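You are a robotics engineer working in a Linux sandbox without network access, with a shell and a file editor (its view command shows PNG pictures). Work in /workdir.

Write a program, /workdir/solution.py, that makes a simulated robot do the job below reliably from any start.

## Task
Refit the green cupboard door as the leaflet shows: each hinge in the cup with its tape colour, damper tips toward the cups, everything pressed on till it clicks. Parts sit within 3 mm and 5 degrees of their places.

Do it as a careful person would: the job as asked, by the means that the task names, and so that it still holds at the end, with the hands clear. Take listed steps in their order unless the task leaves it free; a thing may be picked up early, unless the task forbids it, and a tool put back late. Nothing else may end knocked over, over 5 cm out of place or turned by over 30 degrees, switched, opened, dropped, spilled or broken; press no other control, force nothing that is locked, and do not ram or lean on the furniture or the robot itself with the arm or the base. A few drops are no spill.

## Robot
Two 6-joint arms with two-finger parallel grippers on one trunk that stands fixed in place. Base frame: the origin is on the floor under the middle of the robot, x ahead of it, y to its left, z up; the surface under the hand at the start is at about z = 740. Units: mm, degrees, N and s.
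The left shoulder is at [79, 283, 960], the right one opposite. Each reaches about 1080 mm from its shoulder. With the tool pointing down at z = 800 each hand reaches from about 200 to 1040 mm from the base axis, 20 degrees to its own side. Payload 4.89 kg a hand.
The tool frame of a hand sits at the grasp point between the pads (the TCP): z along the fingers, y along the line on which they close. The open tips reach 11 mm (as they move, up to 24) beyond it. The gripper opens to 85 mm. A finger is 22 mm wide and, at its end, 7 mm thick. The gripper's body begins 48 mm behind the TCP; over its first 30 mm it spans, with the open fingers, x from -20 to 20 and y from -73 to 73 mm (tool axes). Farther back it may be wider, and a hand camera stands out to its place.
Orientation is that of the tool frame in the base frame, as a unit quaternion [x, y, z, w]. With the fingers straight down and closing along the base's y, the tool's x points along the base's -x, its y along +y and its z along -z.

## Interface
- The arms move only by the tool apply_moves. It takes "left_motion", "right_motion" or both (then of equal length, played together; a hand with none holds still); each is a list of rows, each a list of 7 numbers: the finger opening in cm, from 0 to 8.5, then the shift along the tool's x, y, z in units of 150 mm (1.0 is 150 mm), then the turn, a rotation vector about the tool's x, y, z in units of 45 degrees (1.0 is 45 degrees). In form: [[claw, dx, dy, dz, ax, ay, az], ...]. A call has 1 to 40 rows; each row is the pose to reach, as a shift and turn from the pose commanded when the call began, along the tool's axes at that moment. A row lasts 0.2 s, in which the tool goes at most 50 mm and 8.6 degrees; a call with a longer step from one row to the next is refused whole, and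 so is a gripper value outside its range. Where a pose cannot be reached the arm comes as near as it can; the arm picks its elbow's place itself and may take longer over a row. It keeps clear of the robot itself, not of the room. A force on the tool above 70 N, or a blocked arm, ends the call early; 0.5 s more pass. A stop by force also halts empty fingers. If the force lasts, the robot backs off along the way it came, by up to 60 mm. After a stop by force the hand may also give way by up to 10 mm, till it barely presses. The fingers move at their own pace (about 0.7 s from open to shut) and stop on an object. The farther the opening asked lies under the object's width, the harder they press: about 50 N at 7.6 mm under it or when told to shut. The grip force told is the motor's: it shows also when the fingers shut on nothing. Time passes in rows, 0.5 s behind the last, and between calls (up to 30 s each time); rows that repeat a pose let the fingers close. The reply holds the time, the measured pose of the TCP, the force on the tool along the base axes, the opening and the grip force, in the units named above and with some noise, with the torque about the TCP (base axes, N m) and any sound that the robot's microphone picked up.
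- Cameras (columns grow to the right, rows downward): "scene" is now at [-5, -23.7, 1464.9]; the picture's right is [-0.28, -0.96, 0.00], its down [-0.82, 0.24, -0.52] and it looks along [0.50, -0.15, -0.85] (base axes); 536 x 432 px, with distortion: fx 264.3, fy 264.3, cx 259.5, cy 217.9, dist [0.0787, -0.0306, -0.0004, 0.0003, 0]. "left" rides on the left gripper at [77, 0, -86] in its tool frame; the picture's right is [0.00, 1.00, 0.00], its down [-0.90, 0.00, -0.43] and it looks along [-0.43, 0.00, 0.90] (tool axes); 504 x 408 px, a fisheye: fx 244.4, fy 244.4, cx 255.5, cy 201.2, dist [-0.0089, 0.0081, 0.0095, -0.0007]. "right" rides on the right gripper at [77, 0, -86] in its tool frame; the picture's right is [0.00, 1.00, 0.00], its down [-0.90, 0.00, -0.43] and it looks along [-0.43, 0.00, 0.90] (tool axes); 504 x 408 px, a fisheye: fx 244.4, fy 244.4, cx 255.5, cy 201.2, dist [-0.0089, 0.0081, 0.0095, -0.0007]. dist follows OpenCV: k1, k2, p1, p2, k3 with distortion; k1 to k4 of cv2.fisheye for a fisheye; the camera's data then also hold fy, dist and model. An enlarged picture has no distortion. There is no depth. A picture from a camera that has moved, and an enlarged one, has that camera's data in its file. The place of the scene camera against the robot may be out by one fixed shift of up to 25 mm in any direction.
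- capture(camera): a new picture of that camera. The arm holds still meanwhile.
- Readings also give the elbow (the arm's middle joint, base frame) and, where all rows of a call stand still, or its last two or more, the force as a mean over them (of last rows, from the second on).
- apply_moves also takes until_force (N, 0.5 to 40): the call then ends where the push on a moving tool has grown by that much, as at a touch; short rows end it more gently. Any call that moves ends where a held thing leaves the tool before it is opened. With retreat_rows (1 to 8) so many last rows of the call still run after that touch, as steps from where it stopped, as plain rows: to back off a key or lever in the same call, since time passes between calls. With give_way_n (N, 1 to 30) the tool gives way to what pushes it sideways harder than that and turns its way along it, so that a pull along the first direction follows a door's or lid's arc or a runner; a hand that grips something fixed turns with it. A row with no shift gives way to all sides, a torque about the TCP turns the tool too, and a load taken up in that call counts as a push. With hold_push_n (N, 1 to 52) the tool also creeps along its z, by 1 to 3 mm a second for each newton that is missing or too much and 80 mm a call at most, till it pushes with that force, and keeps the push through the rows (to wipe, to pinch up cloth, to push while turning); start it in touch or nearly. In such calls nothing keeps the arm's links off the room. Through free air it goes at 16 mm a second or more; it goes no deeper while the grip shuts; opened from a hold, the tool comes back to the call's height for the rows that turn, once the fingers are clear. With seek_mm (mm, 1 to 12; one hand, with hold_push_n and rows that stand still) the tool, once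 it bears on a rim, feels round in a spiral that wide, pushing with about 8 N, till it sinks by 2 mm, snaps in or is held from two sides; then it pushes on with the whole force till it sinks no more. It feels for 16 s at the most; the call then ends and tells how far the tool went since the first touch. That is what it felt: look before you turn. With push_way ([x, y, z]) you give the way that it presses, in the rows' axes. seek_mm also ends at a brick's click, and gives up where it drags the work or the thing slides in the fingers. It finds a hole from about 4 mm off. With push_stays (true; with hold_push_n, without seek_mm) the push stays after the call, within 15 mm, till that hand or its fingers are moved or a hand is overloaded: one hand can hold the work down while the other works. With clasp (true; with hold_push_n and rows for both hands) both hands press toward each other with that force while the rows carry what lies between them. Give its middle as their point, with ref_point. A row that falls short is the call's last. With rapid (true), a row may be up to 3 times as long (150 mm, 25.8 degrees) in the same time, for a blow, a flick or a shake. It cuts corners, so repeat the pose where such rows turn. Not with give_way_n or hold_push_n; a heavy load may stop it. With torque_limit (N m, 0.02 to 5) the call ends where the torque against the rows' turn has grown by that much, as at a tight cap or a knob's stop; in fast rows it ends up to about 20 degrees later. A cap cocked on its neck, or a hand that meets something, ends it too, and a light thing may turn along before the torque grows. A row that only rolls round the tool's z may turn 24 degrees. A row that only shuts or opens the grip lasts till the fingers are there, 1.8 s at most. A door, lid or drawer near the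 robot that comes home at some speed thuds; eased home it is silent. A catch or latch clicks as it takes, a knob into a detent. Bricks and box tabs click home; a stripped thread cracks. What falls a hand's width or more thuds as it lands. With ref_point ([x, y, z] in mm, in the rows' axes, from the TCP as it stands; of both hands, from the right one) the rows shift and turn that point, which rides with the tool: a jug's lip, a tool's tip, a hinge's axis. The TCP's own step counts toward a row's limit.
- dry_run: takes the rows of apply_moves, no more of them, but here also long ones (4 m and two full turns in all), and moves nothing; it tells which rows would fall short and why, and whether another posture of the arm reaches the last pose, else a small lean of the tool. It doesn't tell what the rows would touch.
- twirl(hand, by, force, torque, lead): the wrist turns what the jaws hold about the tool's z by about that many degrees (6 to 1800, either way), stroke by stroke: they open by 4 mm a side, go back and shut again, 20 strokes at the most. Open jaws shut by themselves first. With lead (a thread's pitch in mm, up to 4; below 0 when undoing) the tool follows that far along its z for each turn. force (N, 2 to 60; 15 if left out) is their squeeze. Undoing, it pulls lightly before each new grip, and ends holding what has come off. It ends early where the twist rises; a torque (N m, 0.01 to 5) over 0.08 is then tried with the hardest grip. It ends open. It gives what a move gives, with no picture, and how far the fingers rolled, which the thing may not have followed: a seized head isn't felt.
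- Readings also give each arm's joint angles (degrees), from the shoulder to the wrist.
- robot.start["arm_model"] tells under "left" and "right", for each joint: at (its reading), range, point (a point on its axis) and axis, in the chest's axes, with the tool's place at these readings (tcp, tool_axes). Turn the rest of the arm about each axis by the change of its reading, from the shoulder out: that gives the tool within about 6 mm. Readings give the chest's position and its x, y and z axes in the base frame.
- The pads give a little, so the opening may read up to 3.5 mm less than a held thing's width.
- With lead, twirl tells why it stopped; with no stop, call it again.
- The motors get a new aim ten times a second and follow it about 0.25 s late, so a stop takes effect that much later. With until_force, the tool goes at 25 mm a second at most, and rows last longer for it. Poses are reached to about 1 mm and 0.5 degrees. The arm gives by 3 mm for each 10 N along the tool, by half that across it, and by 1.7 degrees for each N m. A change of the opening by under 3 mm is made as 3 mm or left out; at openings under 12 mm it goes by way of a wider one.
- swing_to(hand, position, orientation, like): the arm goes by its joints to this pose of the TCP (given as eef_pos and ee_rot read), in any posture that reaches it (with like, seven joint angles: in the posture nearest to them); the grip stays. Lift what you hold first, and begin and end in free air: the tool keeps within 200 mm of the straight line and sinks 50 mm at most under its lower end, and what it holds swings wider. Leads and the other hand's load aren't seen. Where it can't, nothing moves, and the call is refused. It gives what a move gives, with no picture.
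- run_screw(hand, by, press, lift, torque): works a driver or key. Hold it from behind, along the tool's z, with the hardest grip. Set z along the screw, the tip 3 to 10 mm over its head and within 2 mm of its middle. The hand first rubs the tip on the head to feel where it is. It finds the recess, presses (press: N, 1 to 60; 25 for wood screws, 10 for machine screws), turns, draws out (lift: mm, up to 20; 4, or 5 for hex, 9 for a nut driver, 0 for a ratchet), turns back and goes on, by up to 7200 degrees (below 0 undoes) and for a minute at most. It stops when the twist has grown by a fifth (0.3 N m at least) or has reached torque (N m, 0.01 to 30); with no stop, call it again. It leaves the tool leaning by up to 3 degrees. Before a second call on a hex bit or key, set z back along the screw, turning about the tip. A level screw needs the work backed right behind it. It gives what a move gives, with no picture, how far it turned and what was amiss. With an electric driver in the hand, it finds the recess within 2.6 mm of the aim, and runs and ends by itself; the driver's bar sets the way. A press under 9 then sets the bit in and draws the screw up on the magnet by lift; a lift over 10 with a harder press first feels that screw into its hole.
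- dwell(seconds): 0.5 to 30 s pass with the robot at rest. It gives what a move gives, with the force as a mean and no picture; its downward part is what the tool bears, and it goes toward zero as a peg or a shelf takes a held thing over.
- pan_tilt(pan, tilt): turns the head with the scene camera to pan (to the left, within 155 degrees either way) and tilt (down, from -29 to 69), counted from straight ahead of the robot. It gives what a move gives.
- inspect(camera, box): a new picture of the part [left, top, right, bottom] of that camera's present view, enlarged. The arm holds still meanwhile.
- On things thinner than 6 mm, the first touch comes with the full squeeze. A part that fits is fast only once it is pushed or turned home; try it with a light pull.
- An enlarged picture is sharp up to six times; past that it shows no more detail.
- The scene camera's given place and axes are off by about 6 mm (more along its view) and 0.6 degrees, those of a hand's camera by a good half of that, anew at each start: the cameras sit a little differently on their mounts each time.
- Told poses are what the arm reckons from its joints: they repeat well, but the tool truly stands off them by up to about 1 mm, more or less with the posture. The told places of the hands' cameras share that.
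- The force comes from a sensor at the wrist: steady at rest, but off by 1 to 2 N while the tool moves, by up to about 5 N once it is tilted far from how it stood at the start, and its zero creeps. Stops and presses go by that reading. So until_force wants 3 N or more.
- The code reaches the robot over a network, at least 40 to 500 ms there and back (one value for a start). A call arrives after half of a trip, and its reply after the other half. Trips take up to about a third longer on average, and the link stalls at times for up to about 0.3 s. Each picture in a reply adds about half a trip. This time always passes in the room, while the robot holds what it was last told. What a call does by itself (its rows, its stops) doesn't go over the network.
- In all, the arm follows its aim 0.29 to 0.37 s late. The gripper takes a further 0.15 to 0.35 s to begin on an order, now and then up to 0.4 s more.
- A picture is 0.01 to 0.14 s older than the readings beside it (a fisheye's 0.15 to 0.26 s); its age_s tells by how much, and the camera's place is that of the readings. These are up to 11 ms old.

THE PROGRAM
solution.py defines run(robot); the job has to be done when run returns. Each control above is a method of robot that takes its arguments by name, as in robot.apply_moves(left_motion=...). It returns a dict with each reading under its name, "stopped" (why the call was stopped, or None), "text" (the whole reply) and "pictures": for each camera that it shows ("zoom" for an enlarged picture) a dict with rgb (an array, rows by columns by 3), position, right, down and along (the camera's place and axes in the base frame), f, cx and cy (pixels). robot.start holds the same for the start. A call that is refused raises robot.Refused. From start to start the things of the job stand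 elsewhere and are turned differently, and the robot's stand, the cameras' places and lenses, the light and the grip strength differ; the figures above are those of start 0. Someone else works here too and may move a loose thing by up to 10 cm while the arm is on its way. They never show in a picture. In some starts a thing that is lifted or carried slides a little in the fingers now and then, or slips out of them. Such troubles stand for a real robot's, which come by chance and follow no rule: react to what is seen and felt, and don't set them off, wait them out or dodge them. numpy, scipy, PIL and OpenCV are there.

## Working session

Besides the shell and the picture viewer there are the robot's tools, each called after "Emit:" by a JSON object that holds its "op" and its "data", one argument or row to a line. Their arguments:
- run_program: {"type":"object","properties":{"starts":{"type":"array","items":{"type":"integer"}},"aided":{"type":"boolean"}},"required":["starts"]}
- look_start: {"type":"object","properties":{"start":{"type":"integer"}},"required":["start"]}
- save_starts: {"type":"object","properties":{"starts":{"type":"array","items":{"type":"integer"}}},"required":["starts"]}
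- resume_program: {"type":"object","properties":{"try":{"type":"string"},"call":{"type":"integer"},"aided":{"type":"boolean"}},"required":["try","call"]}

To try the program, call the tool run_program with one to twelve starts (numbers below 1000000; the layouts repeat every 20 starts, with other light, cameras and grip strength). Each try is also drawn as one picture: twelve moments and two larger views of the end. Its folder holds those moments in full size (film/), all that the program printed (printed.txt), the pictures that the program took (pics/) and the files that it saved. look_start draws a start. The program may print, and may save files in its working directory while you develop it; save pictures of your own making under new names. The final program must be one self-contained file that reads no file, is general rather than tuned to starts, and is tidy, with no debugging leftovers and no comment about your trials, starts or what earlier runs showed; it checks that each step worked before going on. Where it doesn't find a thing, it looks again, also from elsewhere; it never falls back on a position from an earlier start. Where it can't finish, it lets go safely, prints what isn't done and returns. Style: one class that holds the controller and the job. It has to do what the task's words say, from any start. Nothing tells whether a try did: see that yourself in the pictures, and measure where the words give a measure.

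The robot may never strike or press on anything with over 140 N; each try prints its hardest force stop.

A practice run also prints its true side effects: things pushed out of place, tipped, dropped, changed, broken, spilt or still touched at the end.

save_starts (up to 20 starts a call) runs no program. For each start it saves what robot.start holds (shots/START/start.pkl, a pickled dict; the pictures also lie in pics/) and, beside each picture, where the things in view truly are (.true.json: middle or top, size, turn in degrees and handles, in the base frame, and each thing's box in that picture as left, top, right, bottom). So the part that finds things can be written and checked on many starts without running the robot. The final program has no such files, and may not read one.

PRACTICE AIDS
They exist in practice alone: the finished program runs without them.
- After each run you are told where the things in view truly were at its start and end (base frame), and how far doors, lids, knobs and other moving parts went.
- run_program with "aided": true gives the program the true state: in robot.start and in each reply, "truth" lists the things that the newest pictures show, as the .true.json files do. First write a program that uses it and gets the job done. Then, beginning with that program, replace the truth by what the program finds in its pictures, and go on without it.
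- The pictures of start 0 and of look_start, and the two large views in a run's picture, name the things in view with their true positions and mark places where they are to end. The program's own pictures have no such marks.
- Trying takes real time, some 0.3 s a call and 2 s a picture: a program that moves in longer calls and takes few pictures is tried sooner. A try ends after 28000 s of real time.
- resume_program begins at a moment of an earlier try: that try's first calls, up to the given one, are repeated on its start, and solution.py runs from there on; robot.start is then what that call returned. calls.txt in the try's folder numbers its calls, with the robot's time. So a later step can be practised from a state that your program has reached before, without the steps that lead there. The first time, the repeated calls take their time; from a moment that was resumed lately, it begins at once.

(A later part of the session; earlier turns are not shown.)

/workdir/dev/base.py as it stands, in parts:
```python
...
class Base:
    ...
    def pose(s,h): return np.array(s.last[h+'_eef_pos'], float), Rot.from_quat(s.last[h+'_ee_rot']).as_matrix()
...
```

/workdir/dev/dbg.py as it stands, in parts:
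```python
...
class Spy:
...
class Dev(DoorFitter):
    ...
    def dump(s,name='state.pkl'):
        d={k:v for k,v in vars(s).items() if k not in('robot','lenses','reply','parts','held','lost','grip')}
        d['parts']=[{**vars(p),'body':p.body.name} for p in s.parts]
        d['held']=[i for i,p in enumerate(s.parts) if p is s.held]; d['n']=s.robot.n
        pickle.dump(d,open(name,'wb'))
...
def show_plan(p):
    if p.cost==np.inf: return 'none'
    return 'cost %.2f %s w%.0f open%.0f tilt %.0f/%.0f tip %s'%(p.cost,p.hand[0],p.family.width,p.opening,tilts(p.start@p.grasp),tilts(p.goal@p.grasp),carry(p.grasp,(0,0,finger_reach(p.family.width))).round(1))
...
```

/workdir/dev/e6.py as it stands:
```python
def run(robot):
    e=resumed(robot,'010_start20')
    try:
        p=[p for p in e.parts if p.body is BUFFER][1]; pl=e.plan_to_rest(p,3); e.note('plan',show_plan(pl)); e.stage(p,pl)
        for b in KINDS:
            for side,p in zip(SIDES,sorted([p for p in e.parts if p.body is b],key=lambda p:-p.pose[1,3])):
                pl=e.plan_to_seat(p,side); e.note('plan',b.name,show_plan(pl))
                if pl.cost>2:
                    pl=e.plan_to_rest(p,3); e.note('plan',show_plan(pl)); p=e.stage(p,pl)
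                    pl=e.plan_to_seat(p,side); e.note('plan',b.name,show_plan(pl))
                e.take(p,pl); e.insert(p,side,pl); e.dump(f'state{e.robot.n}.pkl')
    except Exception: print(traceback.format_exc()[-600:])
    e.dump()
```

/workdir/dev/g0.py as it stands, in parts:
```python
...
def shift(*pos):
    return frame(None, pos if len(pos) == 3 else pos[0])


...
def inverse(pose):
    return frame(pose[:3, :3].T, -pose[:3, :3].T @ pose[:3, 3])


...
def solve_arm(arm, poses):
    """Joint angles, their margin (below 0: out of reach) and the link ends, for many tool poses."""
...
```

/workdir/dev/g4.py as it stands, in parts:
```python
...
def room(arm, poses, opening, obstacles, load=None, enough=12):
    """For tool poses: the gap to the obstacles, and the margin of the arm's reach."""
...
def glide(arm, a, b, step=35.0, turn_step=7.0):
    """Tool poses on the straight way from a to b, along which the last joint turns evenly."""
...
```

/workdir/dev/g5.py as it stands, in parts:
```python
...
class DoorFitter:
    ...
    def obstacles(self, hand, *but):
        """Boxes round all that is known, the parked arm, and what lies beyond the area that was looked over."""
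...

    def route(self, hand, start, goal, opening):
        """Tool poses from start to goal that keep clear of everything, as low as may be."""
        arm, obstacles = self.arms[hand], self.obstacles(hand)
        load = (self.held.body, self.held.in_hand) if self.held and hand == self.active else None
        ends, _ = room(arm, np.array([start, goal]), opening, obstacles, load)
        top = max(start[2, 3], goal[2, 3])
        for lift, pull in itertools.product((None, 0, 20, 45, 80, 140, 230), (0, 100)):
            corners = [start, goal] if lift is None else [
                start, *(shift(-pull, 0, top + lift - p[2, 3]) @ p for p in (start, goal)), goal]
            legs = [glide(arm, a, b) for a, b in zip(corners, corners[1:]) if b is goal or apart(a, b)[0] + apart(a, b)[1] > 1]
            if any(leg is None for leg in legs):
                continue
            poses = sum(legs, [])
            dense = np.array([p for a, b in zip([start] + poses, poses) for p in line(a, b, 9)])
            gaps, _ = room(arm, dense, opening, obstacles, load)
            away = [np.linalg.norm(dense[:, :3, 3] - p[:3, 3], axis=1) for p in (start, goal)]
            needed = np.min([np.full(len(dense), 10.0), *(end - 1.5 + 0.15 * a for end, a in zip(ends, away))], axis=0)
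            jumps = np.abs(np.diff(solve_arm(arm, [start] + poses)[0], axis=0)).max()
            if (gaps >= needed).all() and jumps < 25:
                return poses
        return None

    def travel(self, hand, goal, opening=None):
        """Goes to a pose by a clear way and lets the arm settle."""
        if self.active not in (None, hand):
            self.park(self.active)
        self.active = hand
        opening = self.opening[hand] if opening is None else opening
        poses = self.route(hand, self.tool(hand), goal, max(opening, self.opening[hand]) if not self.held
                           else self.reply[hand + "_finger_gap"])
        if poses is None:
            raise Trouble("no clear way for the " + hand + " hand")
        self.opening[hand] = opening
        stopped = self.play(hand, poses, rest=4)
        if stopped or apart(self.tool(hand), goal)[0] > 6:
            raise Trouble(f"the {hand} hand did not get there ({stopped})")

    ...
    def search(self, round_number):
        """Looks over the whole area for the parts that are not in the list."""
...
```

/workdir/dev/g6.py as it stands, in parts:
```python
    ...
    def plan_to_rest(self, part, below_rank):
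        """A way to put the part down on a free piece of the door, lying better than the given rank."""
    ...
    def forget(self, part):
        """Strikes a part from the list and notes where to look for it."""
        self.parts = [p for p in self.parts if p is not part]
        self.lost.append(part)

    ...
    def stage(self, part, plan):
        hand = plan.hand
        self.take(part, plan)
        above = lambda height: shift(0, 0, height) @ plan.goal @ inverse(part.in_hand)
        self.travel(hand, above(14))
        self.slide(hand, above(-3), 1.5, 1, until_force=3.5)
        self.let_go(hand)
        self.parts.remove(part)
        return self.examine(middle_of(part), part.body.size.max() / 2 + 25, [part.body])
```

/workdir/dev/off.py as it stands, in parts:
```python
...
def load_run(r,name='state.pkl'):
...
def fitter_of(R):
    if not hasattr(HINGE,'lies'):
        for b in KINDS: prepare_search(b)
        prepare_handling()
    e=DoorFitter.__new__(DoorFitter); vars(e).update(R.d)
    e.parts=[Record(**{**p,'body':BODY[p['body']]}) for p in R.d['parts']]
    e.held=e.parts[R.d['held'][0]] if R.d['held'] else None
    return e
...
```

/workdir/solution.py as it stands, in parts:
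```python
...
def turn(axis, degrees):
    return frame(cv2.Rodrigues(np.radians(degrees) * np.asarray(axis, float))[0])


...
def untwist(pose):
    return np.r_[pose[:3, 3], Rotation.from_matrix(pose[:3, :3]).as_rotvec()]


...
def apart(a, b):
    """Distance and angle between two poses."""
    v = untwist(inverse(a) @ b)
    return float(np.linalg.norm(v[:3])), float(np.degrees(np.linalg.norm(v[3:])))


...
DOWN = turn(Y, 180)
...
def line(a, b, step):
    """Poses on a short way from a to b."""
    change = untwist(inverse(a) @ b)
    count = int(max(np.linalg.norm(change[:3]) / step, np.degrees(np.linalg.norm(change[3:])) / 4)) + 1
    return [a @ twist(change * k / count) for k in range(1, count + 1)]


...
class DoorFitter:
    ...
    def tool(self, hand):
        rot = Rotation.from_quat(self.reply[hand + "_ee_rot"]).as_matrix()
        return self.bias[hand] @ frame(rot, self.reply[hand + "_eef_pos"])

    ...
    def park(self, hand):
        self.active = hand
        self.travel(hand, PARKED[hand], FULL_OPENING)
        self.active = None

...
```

Emit:
{"op": "resume_program", "data": {
  "try": "010_start20",
  "call": 136,
  "aided": true
}}

```text
start 20: the program ran to its end; ended at 422 s after 7 calls; force stops 0; side effects: kd buffer1 is still touched; picture: runs/012_start20/film.png
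truly, at the start (base frame, mm): blue taped hinge middle [561.0, 136.0, 766.0], turned -86.0 degrees; yellow taped hinge middle [291.0, -402.0, 754.0], turned -3.0 degrees; flange cover middle [472.0, 246.0, 745.0], turned 135.0 degrees; flange cover middle [540.0, -490.0, 751.0], turned -143.0 degrees; hinge damper middle [312.0, 212.0, 756.0], turned -137.0 degrees; hinge damper middle [320.0, -555.0, 752.0], turned -171.0 degrees; arm cover middle [405.0, 159.0, 757.0], turned 137.0 degrees; arm cover middle [380.0, -359.0, 751.0], turned 115.0 degrees; door buffer middle [273.0, -169.0, 747.0], turned 25.0 degrees; door buffer middle [618.0, -220.0, 747.0], turned -24.0 degrees; leaflet middle [778.0, -215.0, 873.0], turned -90.0 degrees; green cupboard door middle [425.0, -130.0, 761.0], turned -90.0 degrees; fittings board middle [444.0, 149.0, 752.0], turned -88.0 degrees; fittings board middle [455.0, -415.0, 752.0], turned -90.0 degrees
truly, at the end (base frame, mm): blue taped hinge middle [561.0, 136.0, 766.0], turned -86.0 degrees; yellow taped hinge middle [291.0, -402.0, 754.0], turned -3.0 degrees; flange cover middle [472.0, 246.0, 745.0], turned 135.0 degrees; flange cover middle [540.0, -490.0, 751.0], turned -143.0 degrees; hinge damper middle [312.0, 212.0, 756.0], turned -137.0 degrees; hinge damper middle [320.0, -555.0, 752.0], turned -171.0 degrees; arm cover middle [405.0, 159.0, 757.0], turned 137.0 degrees; arm cover middle [380.0, -359.0, 751.0], turned 115.0 degrees; door buffer middle [273.0, -169.0, 747.0], turned 25.0 degrees; door buffer middle [618.0, -219.0, 769.0], turned 66.0 degrees; leaflet middle [778.0, -215.0, 873.0], turned -90.0 degrees; green cupboard door middle [425.0, -130.0, 761.0], turned -90.0 degrees; fittings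 board middle [455.0, -415.0, 752.0], turned -90.0 degrees; fittings board middle [444.0, 149.0, 752.0], turned -88.0 degrees
Traceback (most recent call last):
  File "solution.py", line 1617, in run
    p=[p for p in e.parts if p.body is BUFFER][1]; pl=e.plan_to_rest(p,3); e.note('plan',show_plan(pl)); e.stage(p,pl)
                                                                                                         ~~~~~~~^^^^^^
  File "solution.py", line 1552, in stage
    self.travel(hand, above(14))
    ~~~~~~~~~~~^^^^^^^^^^^^^^^^^
  File "solution.py", line 1125, in travel
    raise Trouble("no clear way for the " + hand + " hand")
<run_path>.Trouble: no clear way for the right hand
```

```bash
cd /workdir; cut -c1-200 runs/012_start20/log.txt; sed -i "s/d\['held'\]=\[i for/d['tools']={h:s.tool(h) for h in HANDS}; d['held']=[i for/" dev/dbg.py; dev/o <<'EOF'
R=load_run('012_start20'); e=fitter_of(R); p=e.held
start=shift(0,0,22)@p.pose@inverse(p.in_hand)
pl=e.plan_to_rest(p,3); print(show_plan(pl)); goal=shift(0,0,14)@pl.goal@inverse(p.in_hand)
arm=e.arms['right']; print(solve_arm(arm,[start,goal])[:2]); O=e.obstacles('right')
print(room(arm,np.array([start,goal]),14,O,(p.body,p.in_hand)))
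for lift,pull in ((45,0),(140,100)):
    top=max(start[2,3],goal[2,3]); c=[start,*(shift(-pull,0,top+lift-q[2,3])@q for q in (start,goal)),goal]
    legs=[glide(arm,a,b) for a,b in zip(c,c[1:])]; print([l and len(l) for l in legs])
    P=np.array(sum(legs,[])); print(room(arm,P,14,O,(p.body,p.in_hand))[0])
EOF
```

```text
  > plan cost 0.14 r w14 open26 tilt 2/2 tip [-3.8 -0.   1.4] [2s]
#1 t403 apply l rows24 w85  [ 378.4  638.9 1100.8] F [ 0.5 -0.1  0.1] gap 85.2 0.0  
#2 t410 apply r rows29 w26  [ 618.3 -219.7  803.3] F [-0.6 -0.4  1.2] gap 26.0 0.0  
#3 zoom [ 618.98 -219.46  748.02] 25
  > confirm buffer 0.80 [-0.01  0.06  0.01] 0.00 [25s]
#4 t414 apply r rows9 w26 {'until_force': 5} [ 617.7 -217.8  773.2] F [-0.3 -0.4  1.2] gap 26.0 0.1  
#5 t416 apply r rows6 w26 {'until_force': 5} [ 618.5 -218.   766.5] F [-0.2  0.1  1.5] gap 26.0 0.0  
#6 t419 apply r rows6 w6  [ 618.4 -218.   766.5] F [0.  0.4 1.3] gap 14.0 42.8  
#7 t422 apply r rows6 w6  [ 618.4 -218.4  788.4] F [-0.2 -0.3  0.5] gap 14.0 42.7  
cost 0.04 r w14 open26 tilt 2/2 tip [-3.8  0.   1.4]
(array([[   7.09,   30.57,  108.44,  140.42,   90.84, -149.02],
       [  23.48,   13.14,  132.07,  147.04,   90.8 , -156.53]]), array([25.98, 18.47]))
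(array([ 7.24, 12.  ]), array([25.98, 18.47]))
[2, 7, 2]
[12. 12. 12. 12. 12. 12. 12. 12. 12. 12. 12.]
[6, 7, 5]
[12. 12. 12. 12. 12. 12. 12. 12. 12. 12. 12. 12. 12. 12. 12. 12. 12. 12.]
```

```bash
cd /workdir; dev/o <<'EOF'
R=load_run('010_start20'); e=fitter_of(R); p=[p for p in e.parts if p.body is BUFFER][1]
pl=e.plan_to_rest(p,3); print(show_plan(pl))
R=load_run('012_start20'); e=fitter_of(R); p=e.held
start=shift(0,0,22)@p.pose@inverse(p.in_hand); goal=shift(0,0,14)@pl.goal@inverse(p.in_hand)
arm=e.arms['right']; print(solve_arm(arm,[start,goal])[:2]); O=e.obstacles('right')
print(room(arm,np.array([start,goal]),14,O,(p.body,p.in_hand)))
print(e.route('right',start,goal,14) is None)
for lift,pull in ((45,0),(140,100)):
    top=max(start[2,3],goal[2,3]); c=[start,*(shift(-pull,0,top+lift-q[2,3])@q for q in (start,goal)),goal]
    legs=[glide(arm,a,b) for a,b in zip(c,c[1:])]; print([l and len(l) for l in legs])
    P=np.array(sum(legs,[])); print(room(arm,P,14,O,(p.body,p.in_hand))[0].min(), np.abs(np.diff(solve_arm(arm,[start,*P])[0],axis=0)).max(0))
EOF
```

```text
cost 0.14 r w14 open26 tilt 2/2 tip [-3.8 -0.   1.4]
(array([[   7.09,   30.57,  108.44,  140.42,   90.84, -149.02],
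       [  23.48,   13.14,  132.07,  147.04,   90.8 , -156.53]]), array([25.98, 18.47]))
(array([ 7.24, 12.  ]), array([25.98, 18.47]))
True
[2, 7, 2]
12.0 [3.11 3.5  4.25 4.67 0.04 1.07]
[6, 7, 5]
12.0 [4.19 5.81 3.36 5.95 0.07 1.35]
```

```bash
cd /workdir; python3 - <<'EOF'
s=open('/workdir/dev/g5.py').read()
old=s[s.index('    def route('):s.index('    def travel(')]
new='''    def route(self, hand, start, goal, opening):
        """Tool poses from start to goal that keep clear of everything, as low as may be."""
        arm, obstacles = self.arms[hand], self.obstacles(hand)
        load = self.held and (self.held.body, self.held.in_hand)
        ends, _ = room(arm, np.array([start, goal]), opening, obstacles, load)
        top = max(start[2, 3], goal[2, 3])
        for ample, lift, aside in itertools.product((10, 2), (None, 0, 20, 45, 80, 140, 230), (0, -100, 100)):
            if lift is None and aside:
                continue
            ups = [] if lift is None else [shift(aside, 0, top + lift - p[2, 3]) @ p for p in (start, goal)]
            corners = [start, *(p for p, end in zip(ups, (start, goal)) if apart(p, end)[0] > 1), goal]
            legs = [glide(arm, a, b) for a, b in zip(corners, corners[1:])]
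            if any(leg is None for leg in legs):
                continue
            poses = sum(legs, [])
            if np.abs(np.diff(solve_arm(arm, [start] + poses)[0], axis=0)).max() > 25:
                continue
            dense = np.array([p for a, b in zip([start] + poses, poses) for p in line(a, b, 9)])
            gaps, margin = room(arm, dense, opening, obstacles, load)
            away = [np.linalg.norm(dense[:, :2, 3] - p[:2, 3], axis=1) + 20 * np.abs(dense - p)[:, :3, :3].max((1, 2))
                    for p in (start, goal)]
            needed = np.minimum(ample, np.min([end - 1.5 + 0.15 * a for end, a in zip(ends, away)], axis=0))
            if (gaps >= needed).all() and margin.min() > 0:
                return poses
        return None

'''
s=s.replace(old,new); open('/workdir/dev/g5.py','w').write(s)
s=open('/workdir/dev/g6.py').read()
s=s.replace("        self.parts.remove(part)\n","        self.parts = [p for p in self.parts if p is not part]\n"); open('/workdir/dev/g6.py','w').write(s)
EOF
cat dev/g[0-6].py dev/dbg.py dev/e6.py > solution.py
```

```text
(no output)
```

Emit:
{"op": "resume_program", "data": {
  "try": "010_start20",
  "call": 136,
  "aided": true
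}}

```text
start 20: the program ran to its end; ended at 564 s after 55 calls; force stops 0; side effects: none; picture: runs/013_start20/film.png
truly, at the start (base frame, mm): blue taped hinge middle [561.0, 136.0, 766.0], turned -86.0 degrees; yellow taped hinge middle [291.0, -402.0, 754.0], turned -3.0 degrees; flange cover middle [472.0, 246.0, 745.0], turned 135.0 degrees; flange cover middle [540.0, -490.0, 751.0], turned -143.0 degrees; hinge damper middle [312.0, 212.0, 756.0], turned -137.0 degrees; hinge damper middle [320.0, -555.0, 752.0], turned -171.0 degrees; arm cover middle [405.0, 159.0, 757.0], turned 137.0 degrees; arm cover middle [380.0, -359.0, 751.0], turned 115.0 degrees; door buffer middle [273.0, -169.0, 747.0], turned 25.0 degrees; door buffer middle [618.0, -220.0, 747.0], turned -24.0 degrees; leaflet middle [778.0, -215.0, 873.0], turned -90.0 degrees; green cupboard door middle [425.0, -130.0, 761.0], turned -90.0 degrees; fittings board middle [444.0, 149.0, 752.0], turned -88.0 degrees; fittings board middle [455.0, -415.0, 752.0], turned -90.0 degrees
truly, at the end (base frame, mm): blue taped hinge middle [557.0, -25.0, 776.0], turned -90.0 degrees; yellow taped hinge middle [291.0, -402.0, 754.0], turned -3.0 degrees; flange cover middle [472.0, 246.0, 745.0], turned 135.0 degrees; flange cover middle [540.0, -490.0, 751.0], turned -143.0 degrees; hinge damper middle [312.0, 212.0, 756.0], turned -137.0 degrees; hinge damper middle [320.0, -555.0, 752.0], turned -171.0 degrees; arm cover middle [405.0, 159.0, 757.0], turned 137.0 degrees; arm cover middle [380.0, -359.0, 751.0], turned 115.0 degrees; door buffer middle [273.0, -169.0, 747.0], turned 25.0 degrees; door buffer middle [401.0, -127.0, 778.0], turned 90.0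 degrees; fittings board middle [455.0, -415.0, 752.0], turned -90.0 degrees; green cupboard door middle [425.0, -130.0, 761.0], turned -90.0 degrees
('plan',show_plan(pl)); p=e.stage(p,pl)
                                                            ~~~~~~~^^^^^^
  File "solution.py", line 1554, in stage
    self.take(part, plan)
    ~~~~~~~~~^^^^^^^^^^^^
  File "solution.py", line 1446, in take
    self.travel(hand, part.pose @ plan.grasp @ shift(0, 0, -STAND_OFF), plan.opening)
    ~~~~~~~~~~~^^^^^^^^^^^^^^^^^^^^^^^^^^^^^^^^^^^^^^^^^^^^^^^^^^^^^^^^^^^^^^^^^^^^^^
  File "solution.py", line 1133, in travel
    raise Trouble(f"the {hand} hand did not get there ({stopped})")
<run_path>.Trouble: the right hand did not get there (out of reach)
```

```bash
cd /workdir; cut -c1-230 runs/013_start20/log.txt | grep -v zoom | sed -n '9,200p' | grep -vE '^#.*w85' ; tail -n 2 runs/013_start20/log.txt
```

```text
#8 t425 apply r rows14 w6  [ 399.5 -129.8  810.8] F [-0.1 -0.4  1.2] gap 14.0 43.1  
#9 t428 apply r rows12 w6 {'until_force': 3.5} [ 401.1 -129.   798. ] F [-0.3 -0.1  1.3] gap 14.0 43.3 stopped in row 11 (right hand): TOUCH stopped in row 11 (right hand): the force on the tool changed by as much as was asked; th
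#10 t431 apply r rows6 w22  [ 401.1 -128.9  798. ] F [-0.3 -0.4  1.5] gap 22.4 0.2  
#11 t434 apply r rows11 w22  [ 399.3 -128.5  836.1] F [0.  0.5 0.2] gap 22.4 0.1  
  > examine right [ 401.68 -129.99  779.14] (buffer 0.85 40.13 [ 401.66 -126.94  779.56] 90.24) [76s]
  > plan hinge cost 0.10 l w18 open30 tilt 0/0 tip [26.  0.  8.] [76s]
#19 t460 apply l rows21 w30  [541.7 134.6 832.3] F [0.1 0.4 0.1] gap 30.4 0.2  
  > confirm hinge 0.74 [ 0.17 -0.08  0.05] 0.05 [88s]
#21 t464 apply l rows9 w30 {'until_force': 5} [543.3 135.2 801.4] F [0.1 0.2 0.2] gap 30.4 0.0  
#22 t466 apply l rows6 w30 {'until_force': 5} [541.9 135.4 795.3] F [-0.1  0.3  0.5] gap 30.4 0.1  
#23 t469 apply l rows6 w10  [541.9 135.4 795.4] F [-0.3  0.3  0.4] gap 17.9 44.0  
#24 t472 apply l rows6 w10  [541.6 135.6 816.6] F [ 0.4  0.5 -0.9] gap 17.9 44.3  
#25 t475 apply l rows11 w10  [540.  -24.5 824.4] F [ 0.2  0.1 -0.7] gap 17.9 44.0  
  > held 0.75 [ 0.42  0.01 -1.58  0.01 -1.48 -0.02] 0.74 [ 0.23  0.01 -1.07  0.01 -1.29 -0.02] [111s]
  > door (0.87 161.00) [-0.28 -0.08  0.02] 0.02 [111s]
#28 t479 apply l rows5 w10  [538.8 -25.3 820.3] F [ 0.   0.2 -0.8] gap 17.9 44.1  
#29 t481 apply l rows3 w10  [539.  -25.  818.9] F [-0.3  0.5 -0.7] gap 17.9 44.3  
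  > over [-0.01 -0.26 12.91] [119s]
#30 t484 apply l rows11 w10 {'until_force': 6} [539.2 -24.9 806.4] F [-0.4  0.4  4.3] gap 17.9 44.0  
  > touch [0.32 0.04 0.31] [125s]
#31 t486 apply l rows7 w10 {'hold_push_n': 22} [539.2 -25.1 805.8] F [-2.3  3.1 22.3] gap 17.9 44.7  
  > push [ 0.45 -0.34 -0.39] 0 [131s]
#32 t490 apply l rows6 w26  [539.  -25.3 806.6] F [0.1 0.3 0.3] gap 26.0 0.0  
#33 t493 apply l rows11 w26  [540.2 -24.6 833.8] F [ 0.3  0.6 -0.4] gap 26.0 0.1  
  > seated 0.71 [-0.43  0.1  -0.05] [-0.14 -0.17  1.58 -0.13  1.47  0.04] [161s]
#41 t520 apply l rows6 w0  [503.1 -25.2 823.3] F [0.4 0.3 0.2] gap 0.0 53.5  
#42 t524 apply l rows13 w0 {'until_force': 4} [503.6 -24.6 798. ] F [-0.1  0.1  0.9] gap 0.0 57.0 stopped in row 13 (left hand): TOUCH stopped in row 13 (left hand): the force on the tool changed by as much as was asked; the comma
  > tips touch [ 0.    0.28 -0.57] [178s]
#43 t526 apply l rows7 w0 {'hold_push_n': 15} [503.7 -24.9 797.5] F [-3.   2.7 14.4] gap 0.0 57.0  
  > tips push 15 [ 0.1  -0.02 -1.07] 0 [185s]
#44 t529 apply l rows7 w0 {'hold_push_n': 30} [503.4 -24.8 796.2] F [-6.4  5.8 30.8] gap 0.0 56.9  heard: snap
  > tips push 30 [-0.2   0.08 -2.37] 1 [192s]
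#45 t531 apply l rows7 w0 {'hold_push_n': 50} [503.5 -24.9 796.1] F [-10.3   9.   49.6] gap 0.0 56.8  
  > tips push 50 [-0.1  -0.02 -2.47] 1 [199s]
#46 t533 apply l rows4 w0  [503.5 -24.9 796.1] F [-10.    8.7  49.4] gap 0.0 57.0  
#47 t536 apply l rows9 w0  [504.1 -25.  817.7] F [ 0.3  0.3 -0.6] gap 0.0 53.5  
  > seated 0.71 [-0.13 -0.05 -0.19] [-0.19  0.21 -0.11 -0.03  0.07 -0.04] [228s]
  > plan hinge cost 3.86 r w18 open30 tilt 52/40 tip [47.4  0.  14.2] [229s]
  > plan cost 1.65 r w18 open30 tilt 54/51 tip [27.9  0.  10.9] [229s]
#55 t564 apply r rows19 w30  [ 283.5 -486.7  834.9] F [ 2.  -1.7  2.1] gap 30.4 0.1  right hand out of reach, approached as far as the arm can: row 14 (row 14: the arm would meet the robot's body; short by 20.0 mm and 5.0 degrees)
#54 t560 apply l rows27 w85  [ 381.3  639.6 1099.9] F [ 0.4 -0.1 -0.1] gap 85.2 0.0  
#55 t564 apply r rows19 w30  [ 283.5 -486.7  834.9] F [ 2.  -1.7  2.1] gap 30.4 0.1  right hand out of reach, approached as far as the arm can: row 14 (row 14: the arm would meet the robot's body; short by 20.0 mm and 5.0 degrees)
```

```bash
cd /workdir; cat > dev/e7.py <<'EOF'
def run(robot):
    e=Dev(Spy(robot)); rng=np.random.default_rng(0)
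    e.park('left'); h='right'; arm=e.arms[h]
    e.travel(h,shift(450,-400,950)@DOWN)
    back=inverse(e.tool(h)); out=[]; t0=time.time()
    while len(out)<900 and time.time()-t0<420:
        T=shift(rng.uniform(190,480),rng.uniform(-750,100),rng.uniform(765,900) if rng.random()<.8 else rng.uniform(900,1100))@turn(Z,rng.uniform(0,360))@turn(Y,rng.uniform(0,85))@turn(Z,rng.uniform(0,360))@DOWN
        j,m,l=solve_arm(arm,T)
        if m[0]<1 or abs(j[0,5])>100 or l[0,:,2].min()<800: continue
        c=untwist(back@T)
        r=robot.dry_run(right_motion=[[8.5,*(c[:3]/150).tolist(),*(np.degrees(c[3:])/45).tolist()]])
        out.append((T,r['text']))
    pickle.dump(out,open('dry.pkl','wb')); e.dump(); print(len(out),[k for k in r])
EOF
cat dev/g[0-6].py dev/dbg.py dev/e7.py > solution.py
```

```text
(no output)
```

Emit:
{"op": "run_program", "data": {
  "starts": [0],
  "aided": true
}}

```text
start 0: the program ran to its end; ended at 319 s after 843 calls; force stops 0; side effects: none; picture: runs/014_start0/film.png
truly, at the start (base frame, mm): blue taped hinge middle [561.0, 136.0, 766.0], turned -86.0 degrees; yellow taped hinge middle [291.0, -402.0, 754.0], turned -3.0 degrees; flange cover middle [472.0, 246.0, 745.0], turned 135.0 degrees; flange cover middle [540.0, -490.0, 751.0], turned -143.0 degrees; hinge damper middle [312.0, 212.0, 756.0], turned -137.0 degrees; hinge damper middle [320.0, -555.0, 752.0], turned -171.0 degrees; arm cover middle [405.0, 159.0, 757.0], turned 137.0 degrees; arm cover middle [380.0, -359.0, 751.0], turned 115.0 degrees; door buffer middle [273.0, -169.0, 747.0], turned 25.0 degrees; door buffer middle [618.0, -220.0, 747.0], turned -24.0 degrees; green cupboard door middle [425.0, -130.0, 761.0], turned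 -90.0 degrees; leaflet middle [778.0, -215.0, 873.0], turned -90.0 degrees; fittings board middle [444.0, 149.0, 752.0], turned -88.0 degrees; fittings board middle [455.0, -415.0, 752.0], turned -90.0 degrees
truly, at the end (base frame, mm): blue taped hinge middle [561.0, 136.0, 766.0], turned -86.0 degrees; yellow taped hinge middle [291.0, -402.0, 754.0], turned -3.0 degrees; flange cover middle [472.0, 246.0, 745.0], turned 135.0 degrees; flange cover middle [540.0, -490.0, 751.0], turned -143.0 degrees; hinge damper middle [312.0, 212.0, 756.0], turned -137.0 degrees; hinge damper middle [320.0, -555.0, 752.0], turned -171.0 degrees; arm cover middle [405.0, 159.0, 757.0], turned 137.0 degrees; arm cover middle [380.0, -359.0, 751.0], turned 115.0 degrees; door buffer middle [273.0, -169.0, 747.0], turned 25.0 degrees; door buffer middle [618.0, -220.0, 747.0], turned -24.0 degrees; fittings board middle [455.0, -415.0, 752.0], turned -90.0 degrees; green cupboard door middle [425.0, -130.0, 761.0], turned -90.0 degrees; leaflet middle [778.0, -215.0, 873.0], turned -90.0 degrees; knurled piston nut middle [490.0, -830.0, 875.0], turned -90.0 degrees; brass gland middle [490.0, -830.0, 855.0], turned -90.0 degrees; blue packing ring middle [490.0, -830.0, 843.0], turned -90.0 degrees
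841 ['stopped', 'text', 'right hand would fall short', 'truth', 'pictures']
```

```bash
cd /workdir; dev/o <<'EOF'
import collections
D=pickle.load(open('runs/014_start0/dry.pkl','rb')); R=load_run('014_start0'); arm=R.d['arms']['right']
c=collections.Counter(re.sub(r'[-\d.]+','N',t)[:330] for T,t in D)
for k,v in c.most_common(8): print(v,repr(k))
T=np.array([d[0] for d in D]); bad=np.array(['meet' in d[1] for d in D]); oth=np.array(['short' in d[1] and 'meet' not in d[1] for d in D])
j,m,l=solve_arm(arm,T); print(bad.sum(),oth.sum())
rad=np.hypot(*(l[:,3]-arm.base)[:,:2].T)
for k in np.flatnonzero(bad)[:45]: print(j[k].round(),'r%.0f'%rad[k],l[k,1].round(),l[k,3].round(),re.search(r'meet (.*?);.*?by ([\d.]+)',D[k][1]).groups())
EOF
```

```text
751 'every row is in reach'
69 "right hand would fall short: row N (row N: the arm would meet the robot's body; short by N mm and N degrees; no clear posture reaches the last pose from here; it does with the tool turned by [N, N, N] degrees about the base axes)"
9 "right hand would fall short: row N (row N: the arm would meet the robot's body; short by N mm and N degrees; another posture of the arm reaches the last pose)"
5 "right hand would fall short: row N (row N: the arm would meet the robot's body; short by N mm and N degrees; no clear posture reaches the last pose from here)"
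2 'right hand would fall short: row N (row N: joint N at its end (N is at the shoulder); short by N mm and N degrees; another posture of the arm reaches the last pose)'
2 'right hand would fall short: row N (row N: the arm would meet the other arm; short by N mm and N degrees; no clear posture reaches the last pose from here; it does with the tool turned by [N, N, N] degrees about the base axes)'
1 'right hand would fall short: row N (row N: the arm would meet the other arm; short by N mm and N degrees; no clear posture reaches the last pose from here)'
1 'right hand would fall short: row N (row N: joint N at its end (N is at the shoulder); short by N mm and N degrees; no clear posture reaches the last pose from here; it does with the tool turned by [N, N, N] degrees about the base axes)'
86 4
[ 56.  33. 113.  92. 159.  56.] r524 [314. -50. 990.] [237.  74. 909.] ("the robot's body", '68.0')
[-11.  63. 151. 239. 156.  82.] r281 [ 213. -450.  829.] [ 328. -336.  869.] ("the robot's body", '138.0')
[ 54.  57. 129. 255. 136.  64.] r373 [ 243. -166.  802.] [155. -59. 895.] ("the robot's body", '55.0')
[ 16.  -4. 161. 173.  41. -83.] r260 [ 182. -384. 1023.] [ 236. -229. 1051.] ("the robot's body", '116.0')
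[ 61.  27. 155. 206. 111.   2.] r300 [ 145. -265.  946.] [  72. -120.  986.] ("the robot's body", '179.0')
[-28. -52. 158.  89.  77.  86.] r191 [  96. -439. 1115.] [ 244. -365. 1086.] ("the robot's body", '59.0')
[-43.  -8. 162. 153. 129.  -9.] r250 [ 141. -496. 1026.] [ 306. -466. 1024.] ("the robot's body", '31.0')
[ 64.  47. 136. 226. 124. -81.] r387 [ 188. -160.  858.] [101. -35. 925.] ("the robot's body", '13.0')
[ 61.  39. 117. 109. 160.  85.] r517 [269. -45. 937.] [185.  81. 865.] ("the robot's body", '97.0')
[-74. -38. 160. 123.  90. -12.] r217 [  80. -487. 1087.] [ 237. -546. 1088.] ("the robot's body", '29.0')
[-81.  35. 159. 216.  62. 100.] r275 [  83. -565.  928.] [ 230. -636.  965.] ("the robot's body", '97.0')
[ 76.  63.  66.  48. 129. -27.] r711 [222. 243. 904.] [ 95. 290. 805.] ('the other arm', '87.0')
[ 71.  26. 148. 152. 143.   2.] r348 [ 136. -205.  951.] [ 40. -73. 913.] ("the robot's body", '66.0')
[-74.  -5. 163. 161.  60.  36.] r250 [  90. -526. 1020.] [ 247. -586. 1024.] ("the robot's body", '28.0')
[-57. -14. 152.  66.  31.  85.] r233 [ 148. -553. 1083.] [ 277. -506.  988.] ("the robot's body", '80.0')
[ 70.  28. 128. 165. 153.  70.] r475 [180. -84. 977.] [ 87.  54. 992.] ("the robot's body", '34.0')
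[ 37.   0. 150. 124. 120. -19.] r314 [ 215. -302. 1044.] [ 204. -141.  999.] ("the robot's body", '11.0')
[ 57.  52. 124. 241. 132.  26.] r423 [ 256. -119.  830.] [167. -10. 920.] ("the robot's body", '36.0')
[-57. -66. 162. 110.  94.  42.] r167 [  61. -422. 1089.] [ 227. -430. 1111.] ("the robot's body", '43.0')
[-88.  53. 152. 245.  21.  -5.] r282 [  65. -591.  862.] [ 202. -664.  926.] ("the robot's body", '121.0')
[-65. -55. 161. 118.  75. -65.] r185 [  72. -446. 1093.] [ 235. -478. 1113.] ("the robot's body", '22.0')
[ 40.  -0. 163. 202.  79. -23.] r234 [ 147. -345. 1011.] [ 119. -193. 1074.] ("the robot's body", '149.0')
[-35. -10. 145.  82.  85. -76.] r296 [ 227. -535. 1101.] [ 353. -459. 1022.] ("the robot's body", '38.0')
[-42. -54. 132.  91.  72.  35.] r193 [  91. -448. 1290.] [ 253. -415. 1311.] ("the robot's body", '12.0')
[ 69.  47.  59.  42. 109.  62.] r743 [ 303.  222. 1139.] [ 194.  311. 1049.] ('the other arm', '63.0')
[ 76.  22. 149. 120. 157. -48.] r316 [ 116. -204.  968.] [   1. -109.  891.] ("the robot's body", '5.0')
[ 50.  52. 155. 265.  85.  33.] r251 [ 162. -300.  871.] [  95. -172.  955.] ("the robot's body", '250.0')
[-17. -61. 157.  91.  79. -55.] r179 [  78. -425. 1122.] [ 213. -327. 1112.] ("the robot's body", '53.0')
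[-76.   2. 162. 166.  87.  76.] r259 [  89. -538. 1009.] [ 242. -604. 1013.] ("the robot's body", '57.0')
[-59. -30. 146.  70.  88.  44.] r247 [ 131. -537. 1155.] [ 282. -528. 1084.] ("the robot's body", '56.0')
[-27. -43. 156.  99.  97. -28.] r214 [ 123. -451. 1116.] [ 270. -375. 1091.] ("the robot's body", '26.0')
[ 43.  48. 139. 246.  75. -76.] r344 [ 256. -240.  855.] [ 203. -107.  941.] ("the robot's body", '16.0')
[-100.  -22.  158.   76.   59.   66.] r209 [  40. -529. 1071.] [ 163. -602.  984.] ("the robot's body", '101.0')
[-106.   39.  133.   92.   35.   69.] r366 [ -27. -732.  900.] [  97. -784.  801.] ("the robot's body", '258.0')
[-88. -33. 160.  88.  71.  75.] r209 [  64. -503. 1081.] [ 201. -575. 1018.] ("the robot's body", '41.0')
[ 57.  25. 122. 150.  85.   0.] r512 [ 277.  -90. 1015.] [ 220.   67. 1020.] ("the robot's body", '19.0')
[-40. -65. 162.  95.  69.  71.] r169 [  62. -422. 1089.] [ 225. -384. 1085.] ("the robot's body", '32.0')
[-42.  56. 159. 233. 143.  61.] r260 [ 155. -505.  876.] [ 315. -470.  907.] ("the robot's body", '167.0')
[-50.   6. 145.  69.  80. -33.] r284 [ 213. -600. 1040.] [ 325. -524.  941.] ("the robot's body", '41.0')
[-36. -18. 161. 146. 120. -83.] r243 [ 143. -480. 1049.] [ 303. -430. 1052.] ("the robot's body", '13.0')
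[ 74.  41. 135. 193. 144.  87.] r424 [ 145. -126.  891.] [ 43.   4. 920.] ("the robot's body", '69.0')
[-61. -45. 156. 106. 101.  12.] r212 [  92. -477. 1119.] [ 257. -499. 1111.] ("the robot's body", '33.0')
[-109.  -12.  161.  128.   69.   15.] r249 [  22. -529. 1042.] [ 117. -662. 1007.] ("the robot's body", '42.0')
[ 11.  31. 160. 246.  87. -29.] r242 [ 201. -392.  940.] [ 232. -250. 1022.] ("the robot's body", '50.0')
[-22. -51. 163. 112.  90. -37.] r190 [  93. -433. 1083.] [ 235. -346. 1083.] ("the robot's body", '35.0')
```

```bash
cd /workdir; dev/o <<'EOF'
D=pickle.load(open('runs/014_start0/dry.pkl','rb')); R=load_run('014_start0'); arm=R.d['arms']['right']
D=[d for d in D if 'other arm' not in d[1] and 'its end' not in d[1]]
T=np.array([d[0] for d in D]); bad=np.array(['body' in d[1] for d in D]); short=np.array([float(re.search(r'short by ([\d.]+)',d[1]).group(1)) if 'body' in d[1] else 0 for d in D])
j,m,l=solve_arm(arm,T); elbow,ws,w,c=l.transpose(1,0,2); aside=w-ws; tz=T[:,:3,2]
pts=np.stack([w,w+(w-c)*.3,c,c-35*tz,c+70*tz,c+140*tz],1)
a=(arm.base+aside)[:,None]; d=(elbow-arm.base)[:,None]
t=np.clip(((pts-a)*d).sum(2)/arm.upper**2,0,1); d1=np.linalg.norm(pts-a-t[...,None]*d,axis=2)
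d2=np.hypot(pts[...,0],pts[...,1]); d3=np.linalg.norm(np.dstack([pts[...,:2]-arm.base[:2],np.maximum(pts[...,2]-960,0)]),axis=2)
F=np.column_stack([d1,d2.min(1),d3.min(1),np.linalg.norm(np.c_[ws[:,:2]-arm.base[:2],np.maximum(ws[:,2]-960,0)],axis=1),165-j[:,2]])
print('good lowest',np.sort(F[~bad],axis=0)[:4].round())
th=np.sort(F[~bad],axis=0)[0]
rest=bad&(F>=th).all(1); print(rest.sum(),bad.sum())
for k in np.flatnonzero(rest): print(F[k].round(),short[k],c[k].round())
EOF
```

```text
good lowest [[135. 111. 146. 114. 185. 160.  20. 171. 147.   5.]
 [139. 112. 188. 167. 193. 172.  21. 180. 151.   6.]
 [142. 114. 191. 171. 196. 175.  25. 181. 154.   6.]
 [144. 115. 196. 176. 201. 176.  50. 183. 154.   7.]]
34 83
[360. 332. 453. 459. 449. 454. 194. 455. 449.  52.] 68.0 [237.  74. 909.]
[187. 186. 192. 181. 229. 279. 378. 186. 156.  14.] 138.0 [ 328. -336.  869.]
[303. 320. 244. 226. 288. 338. 136. 330. 312.  36.] 55.0 [155. -59. 895.]
[163. 144. 226. 201. 278. 331. 137. 200. 176.  10.] 179.0 [  72. -120.  986.]
[272. 272. 272. 244. 333. 396.  86. 299. 290.  29.] 13.0 [101. -35. 925.]
[350. 321. 450. 452. 451. 463. 142. 430. 429.  48.] 97.0 [185.  81. 865.]
[139. 122. 193. 168. 247. 304. 558. 179. 147.   6.] 97.0 [ 230. -636.  965.]
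[208. 178. 308. 308. 316. 334.  58. 241. 228.  17.] 66.0 [ 40. -73. 913.]
[308. 284. 388. 380. 412. 444.  67. 354. 357.  37.] 34.0 [ 87.  54. 992.]
[194. 168. 284. 298. 260. 250. 236. 236. 212.  15.] 11.0 [ 204. -141.  999.]
[323. 337. 278. 256. 328. 383. 135. 372. 359.  41.] 36.0 [167. -10. 920.]
[182. 183. 177. 167. 212. 262. 598. 200. 172.  13.] 121.0 [ 202. -664.  926.]
[290. 268. 365. 387. 322. 281. 366. 330. 332.  33.] 12.0 [ 253. -415. 1311.]
[204. 178. 292. 300. 286. 295.  95. 244. 223.  16.] 5.0 [   1. -109.  891.]
[255. 264. 226. 194. 291. 357. 216. 284. 265.  26.] 16.0 [ 203. -107.  941.]
[288. 265. 364. 378. 343. 333. 770. 346. 324.  32.] 258.0 [  97. -784.  801.]
[333. 307. 422. 405. 454. 487. 154. 392. 398.  43.] 19.0 [ 220.   67. 1020.]
[162. 132. 262. 263. 271. 294. 111. 199. 175.   9.] 8.0 [  77. -118.  952.]
[345. 338. 365. 398. 300. 237. 709. 312. 419.  46.] 200.0 [ 136. -806. 1088.]
[246. 219. 335. 349. 309. 290. 694. 290. 273.  24.] 264.0 [  34. -786.  989.]
[205. 185. 270. 296. 219. 182. 327. 213. 224.  16.] 24.0 [ 222. -382. 1211.]
[237. 210. 326. 335. 319. 325.  62. 268. 262.  22.] 71.0 [ 59. -75. 859.]
[377. 349. 473. 479. 468. 471. 149. 482. 492.  59.] 92.0 [155. 127. 827.]
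[272. 245. 362. 368. 358. 367.  23. 320. 307.  29.] 44.0 [ 16. -35. 869.]
[288. 308. 220. 210. 251. 294. 554. 315. 292.  32.] 40.0 [ 403. -420.  907.]
[139. 114. 221. 239. 196. 193. 316. 191. 150.   6.] 4.0 [ 257. -298. 1075.]
[291. 265. 380. 374. 400. 429. 491. 331. 332.  33.] 19.0 [ 503. -331.  917.]
[223. 199. 304. 311. 300. 313. 688. 269. 246.  20.] 208.0 [ 145. -729.  866.]
[255. 268. 213. 205. 242. 285. 468. 281. 260.  26.] 32.0 [ 383. -344.  932.]
[154. 125. 254. 257. 250. 259. 240. 195. 167.   8.] 9.0 [ 194. -161.  983.]
[306. 277. 403. 408. 400. 407. 651. 361. 355.  36.] 90.0 [ 449. -625. 1062.]
[271. 284. 226. 202. 279. 336. 147. 298. 278.  29.] 27.0 [147. -83. 926.]
[228. 214. 276. 267. 305. 345. 554. 258. 247.  21.] 26.0 [ 406. -531.  955.]
[141. 114. 231. 217. 261. 292. 256. 182. 153.   6.] 39.0 [ 195. -186. 1056.]
```

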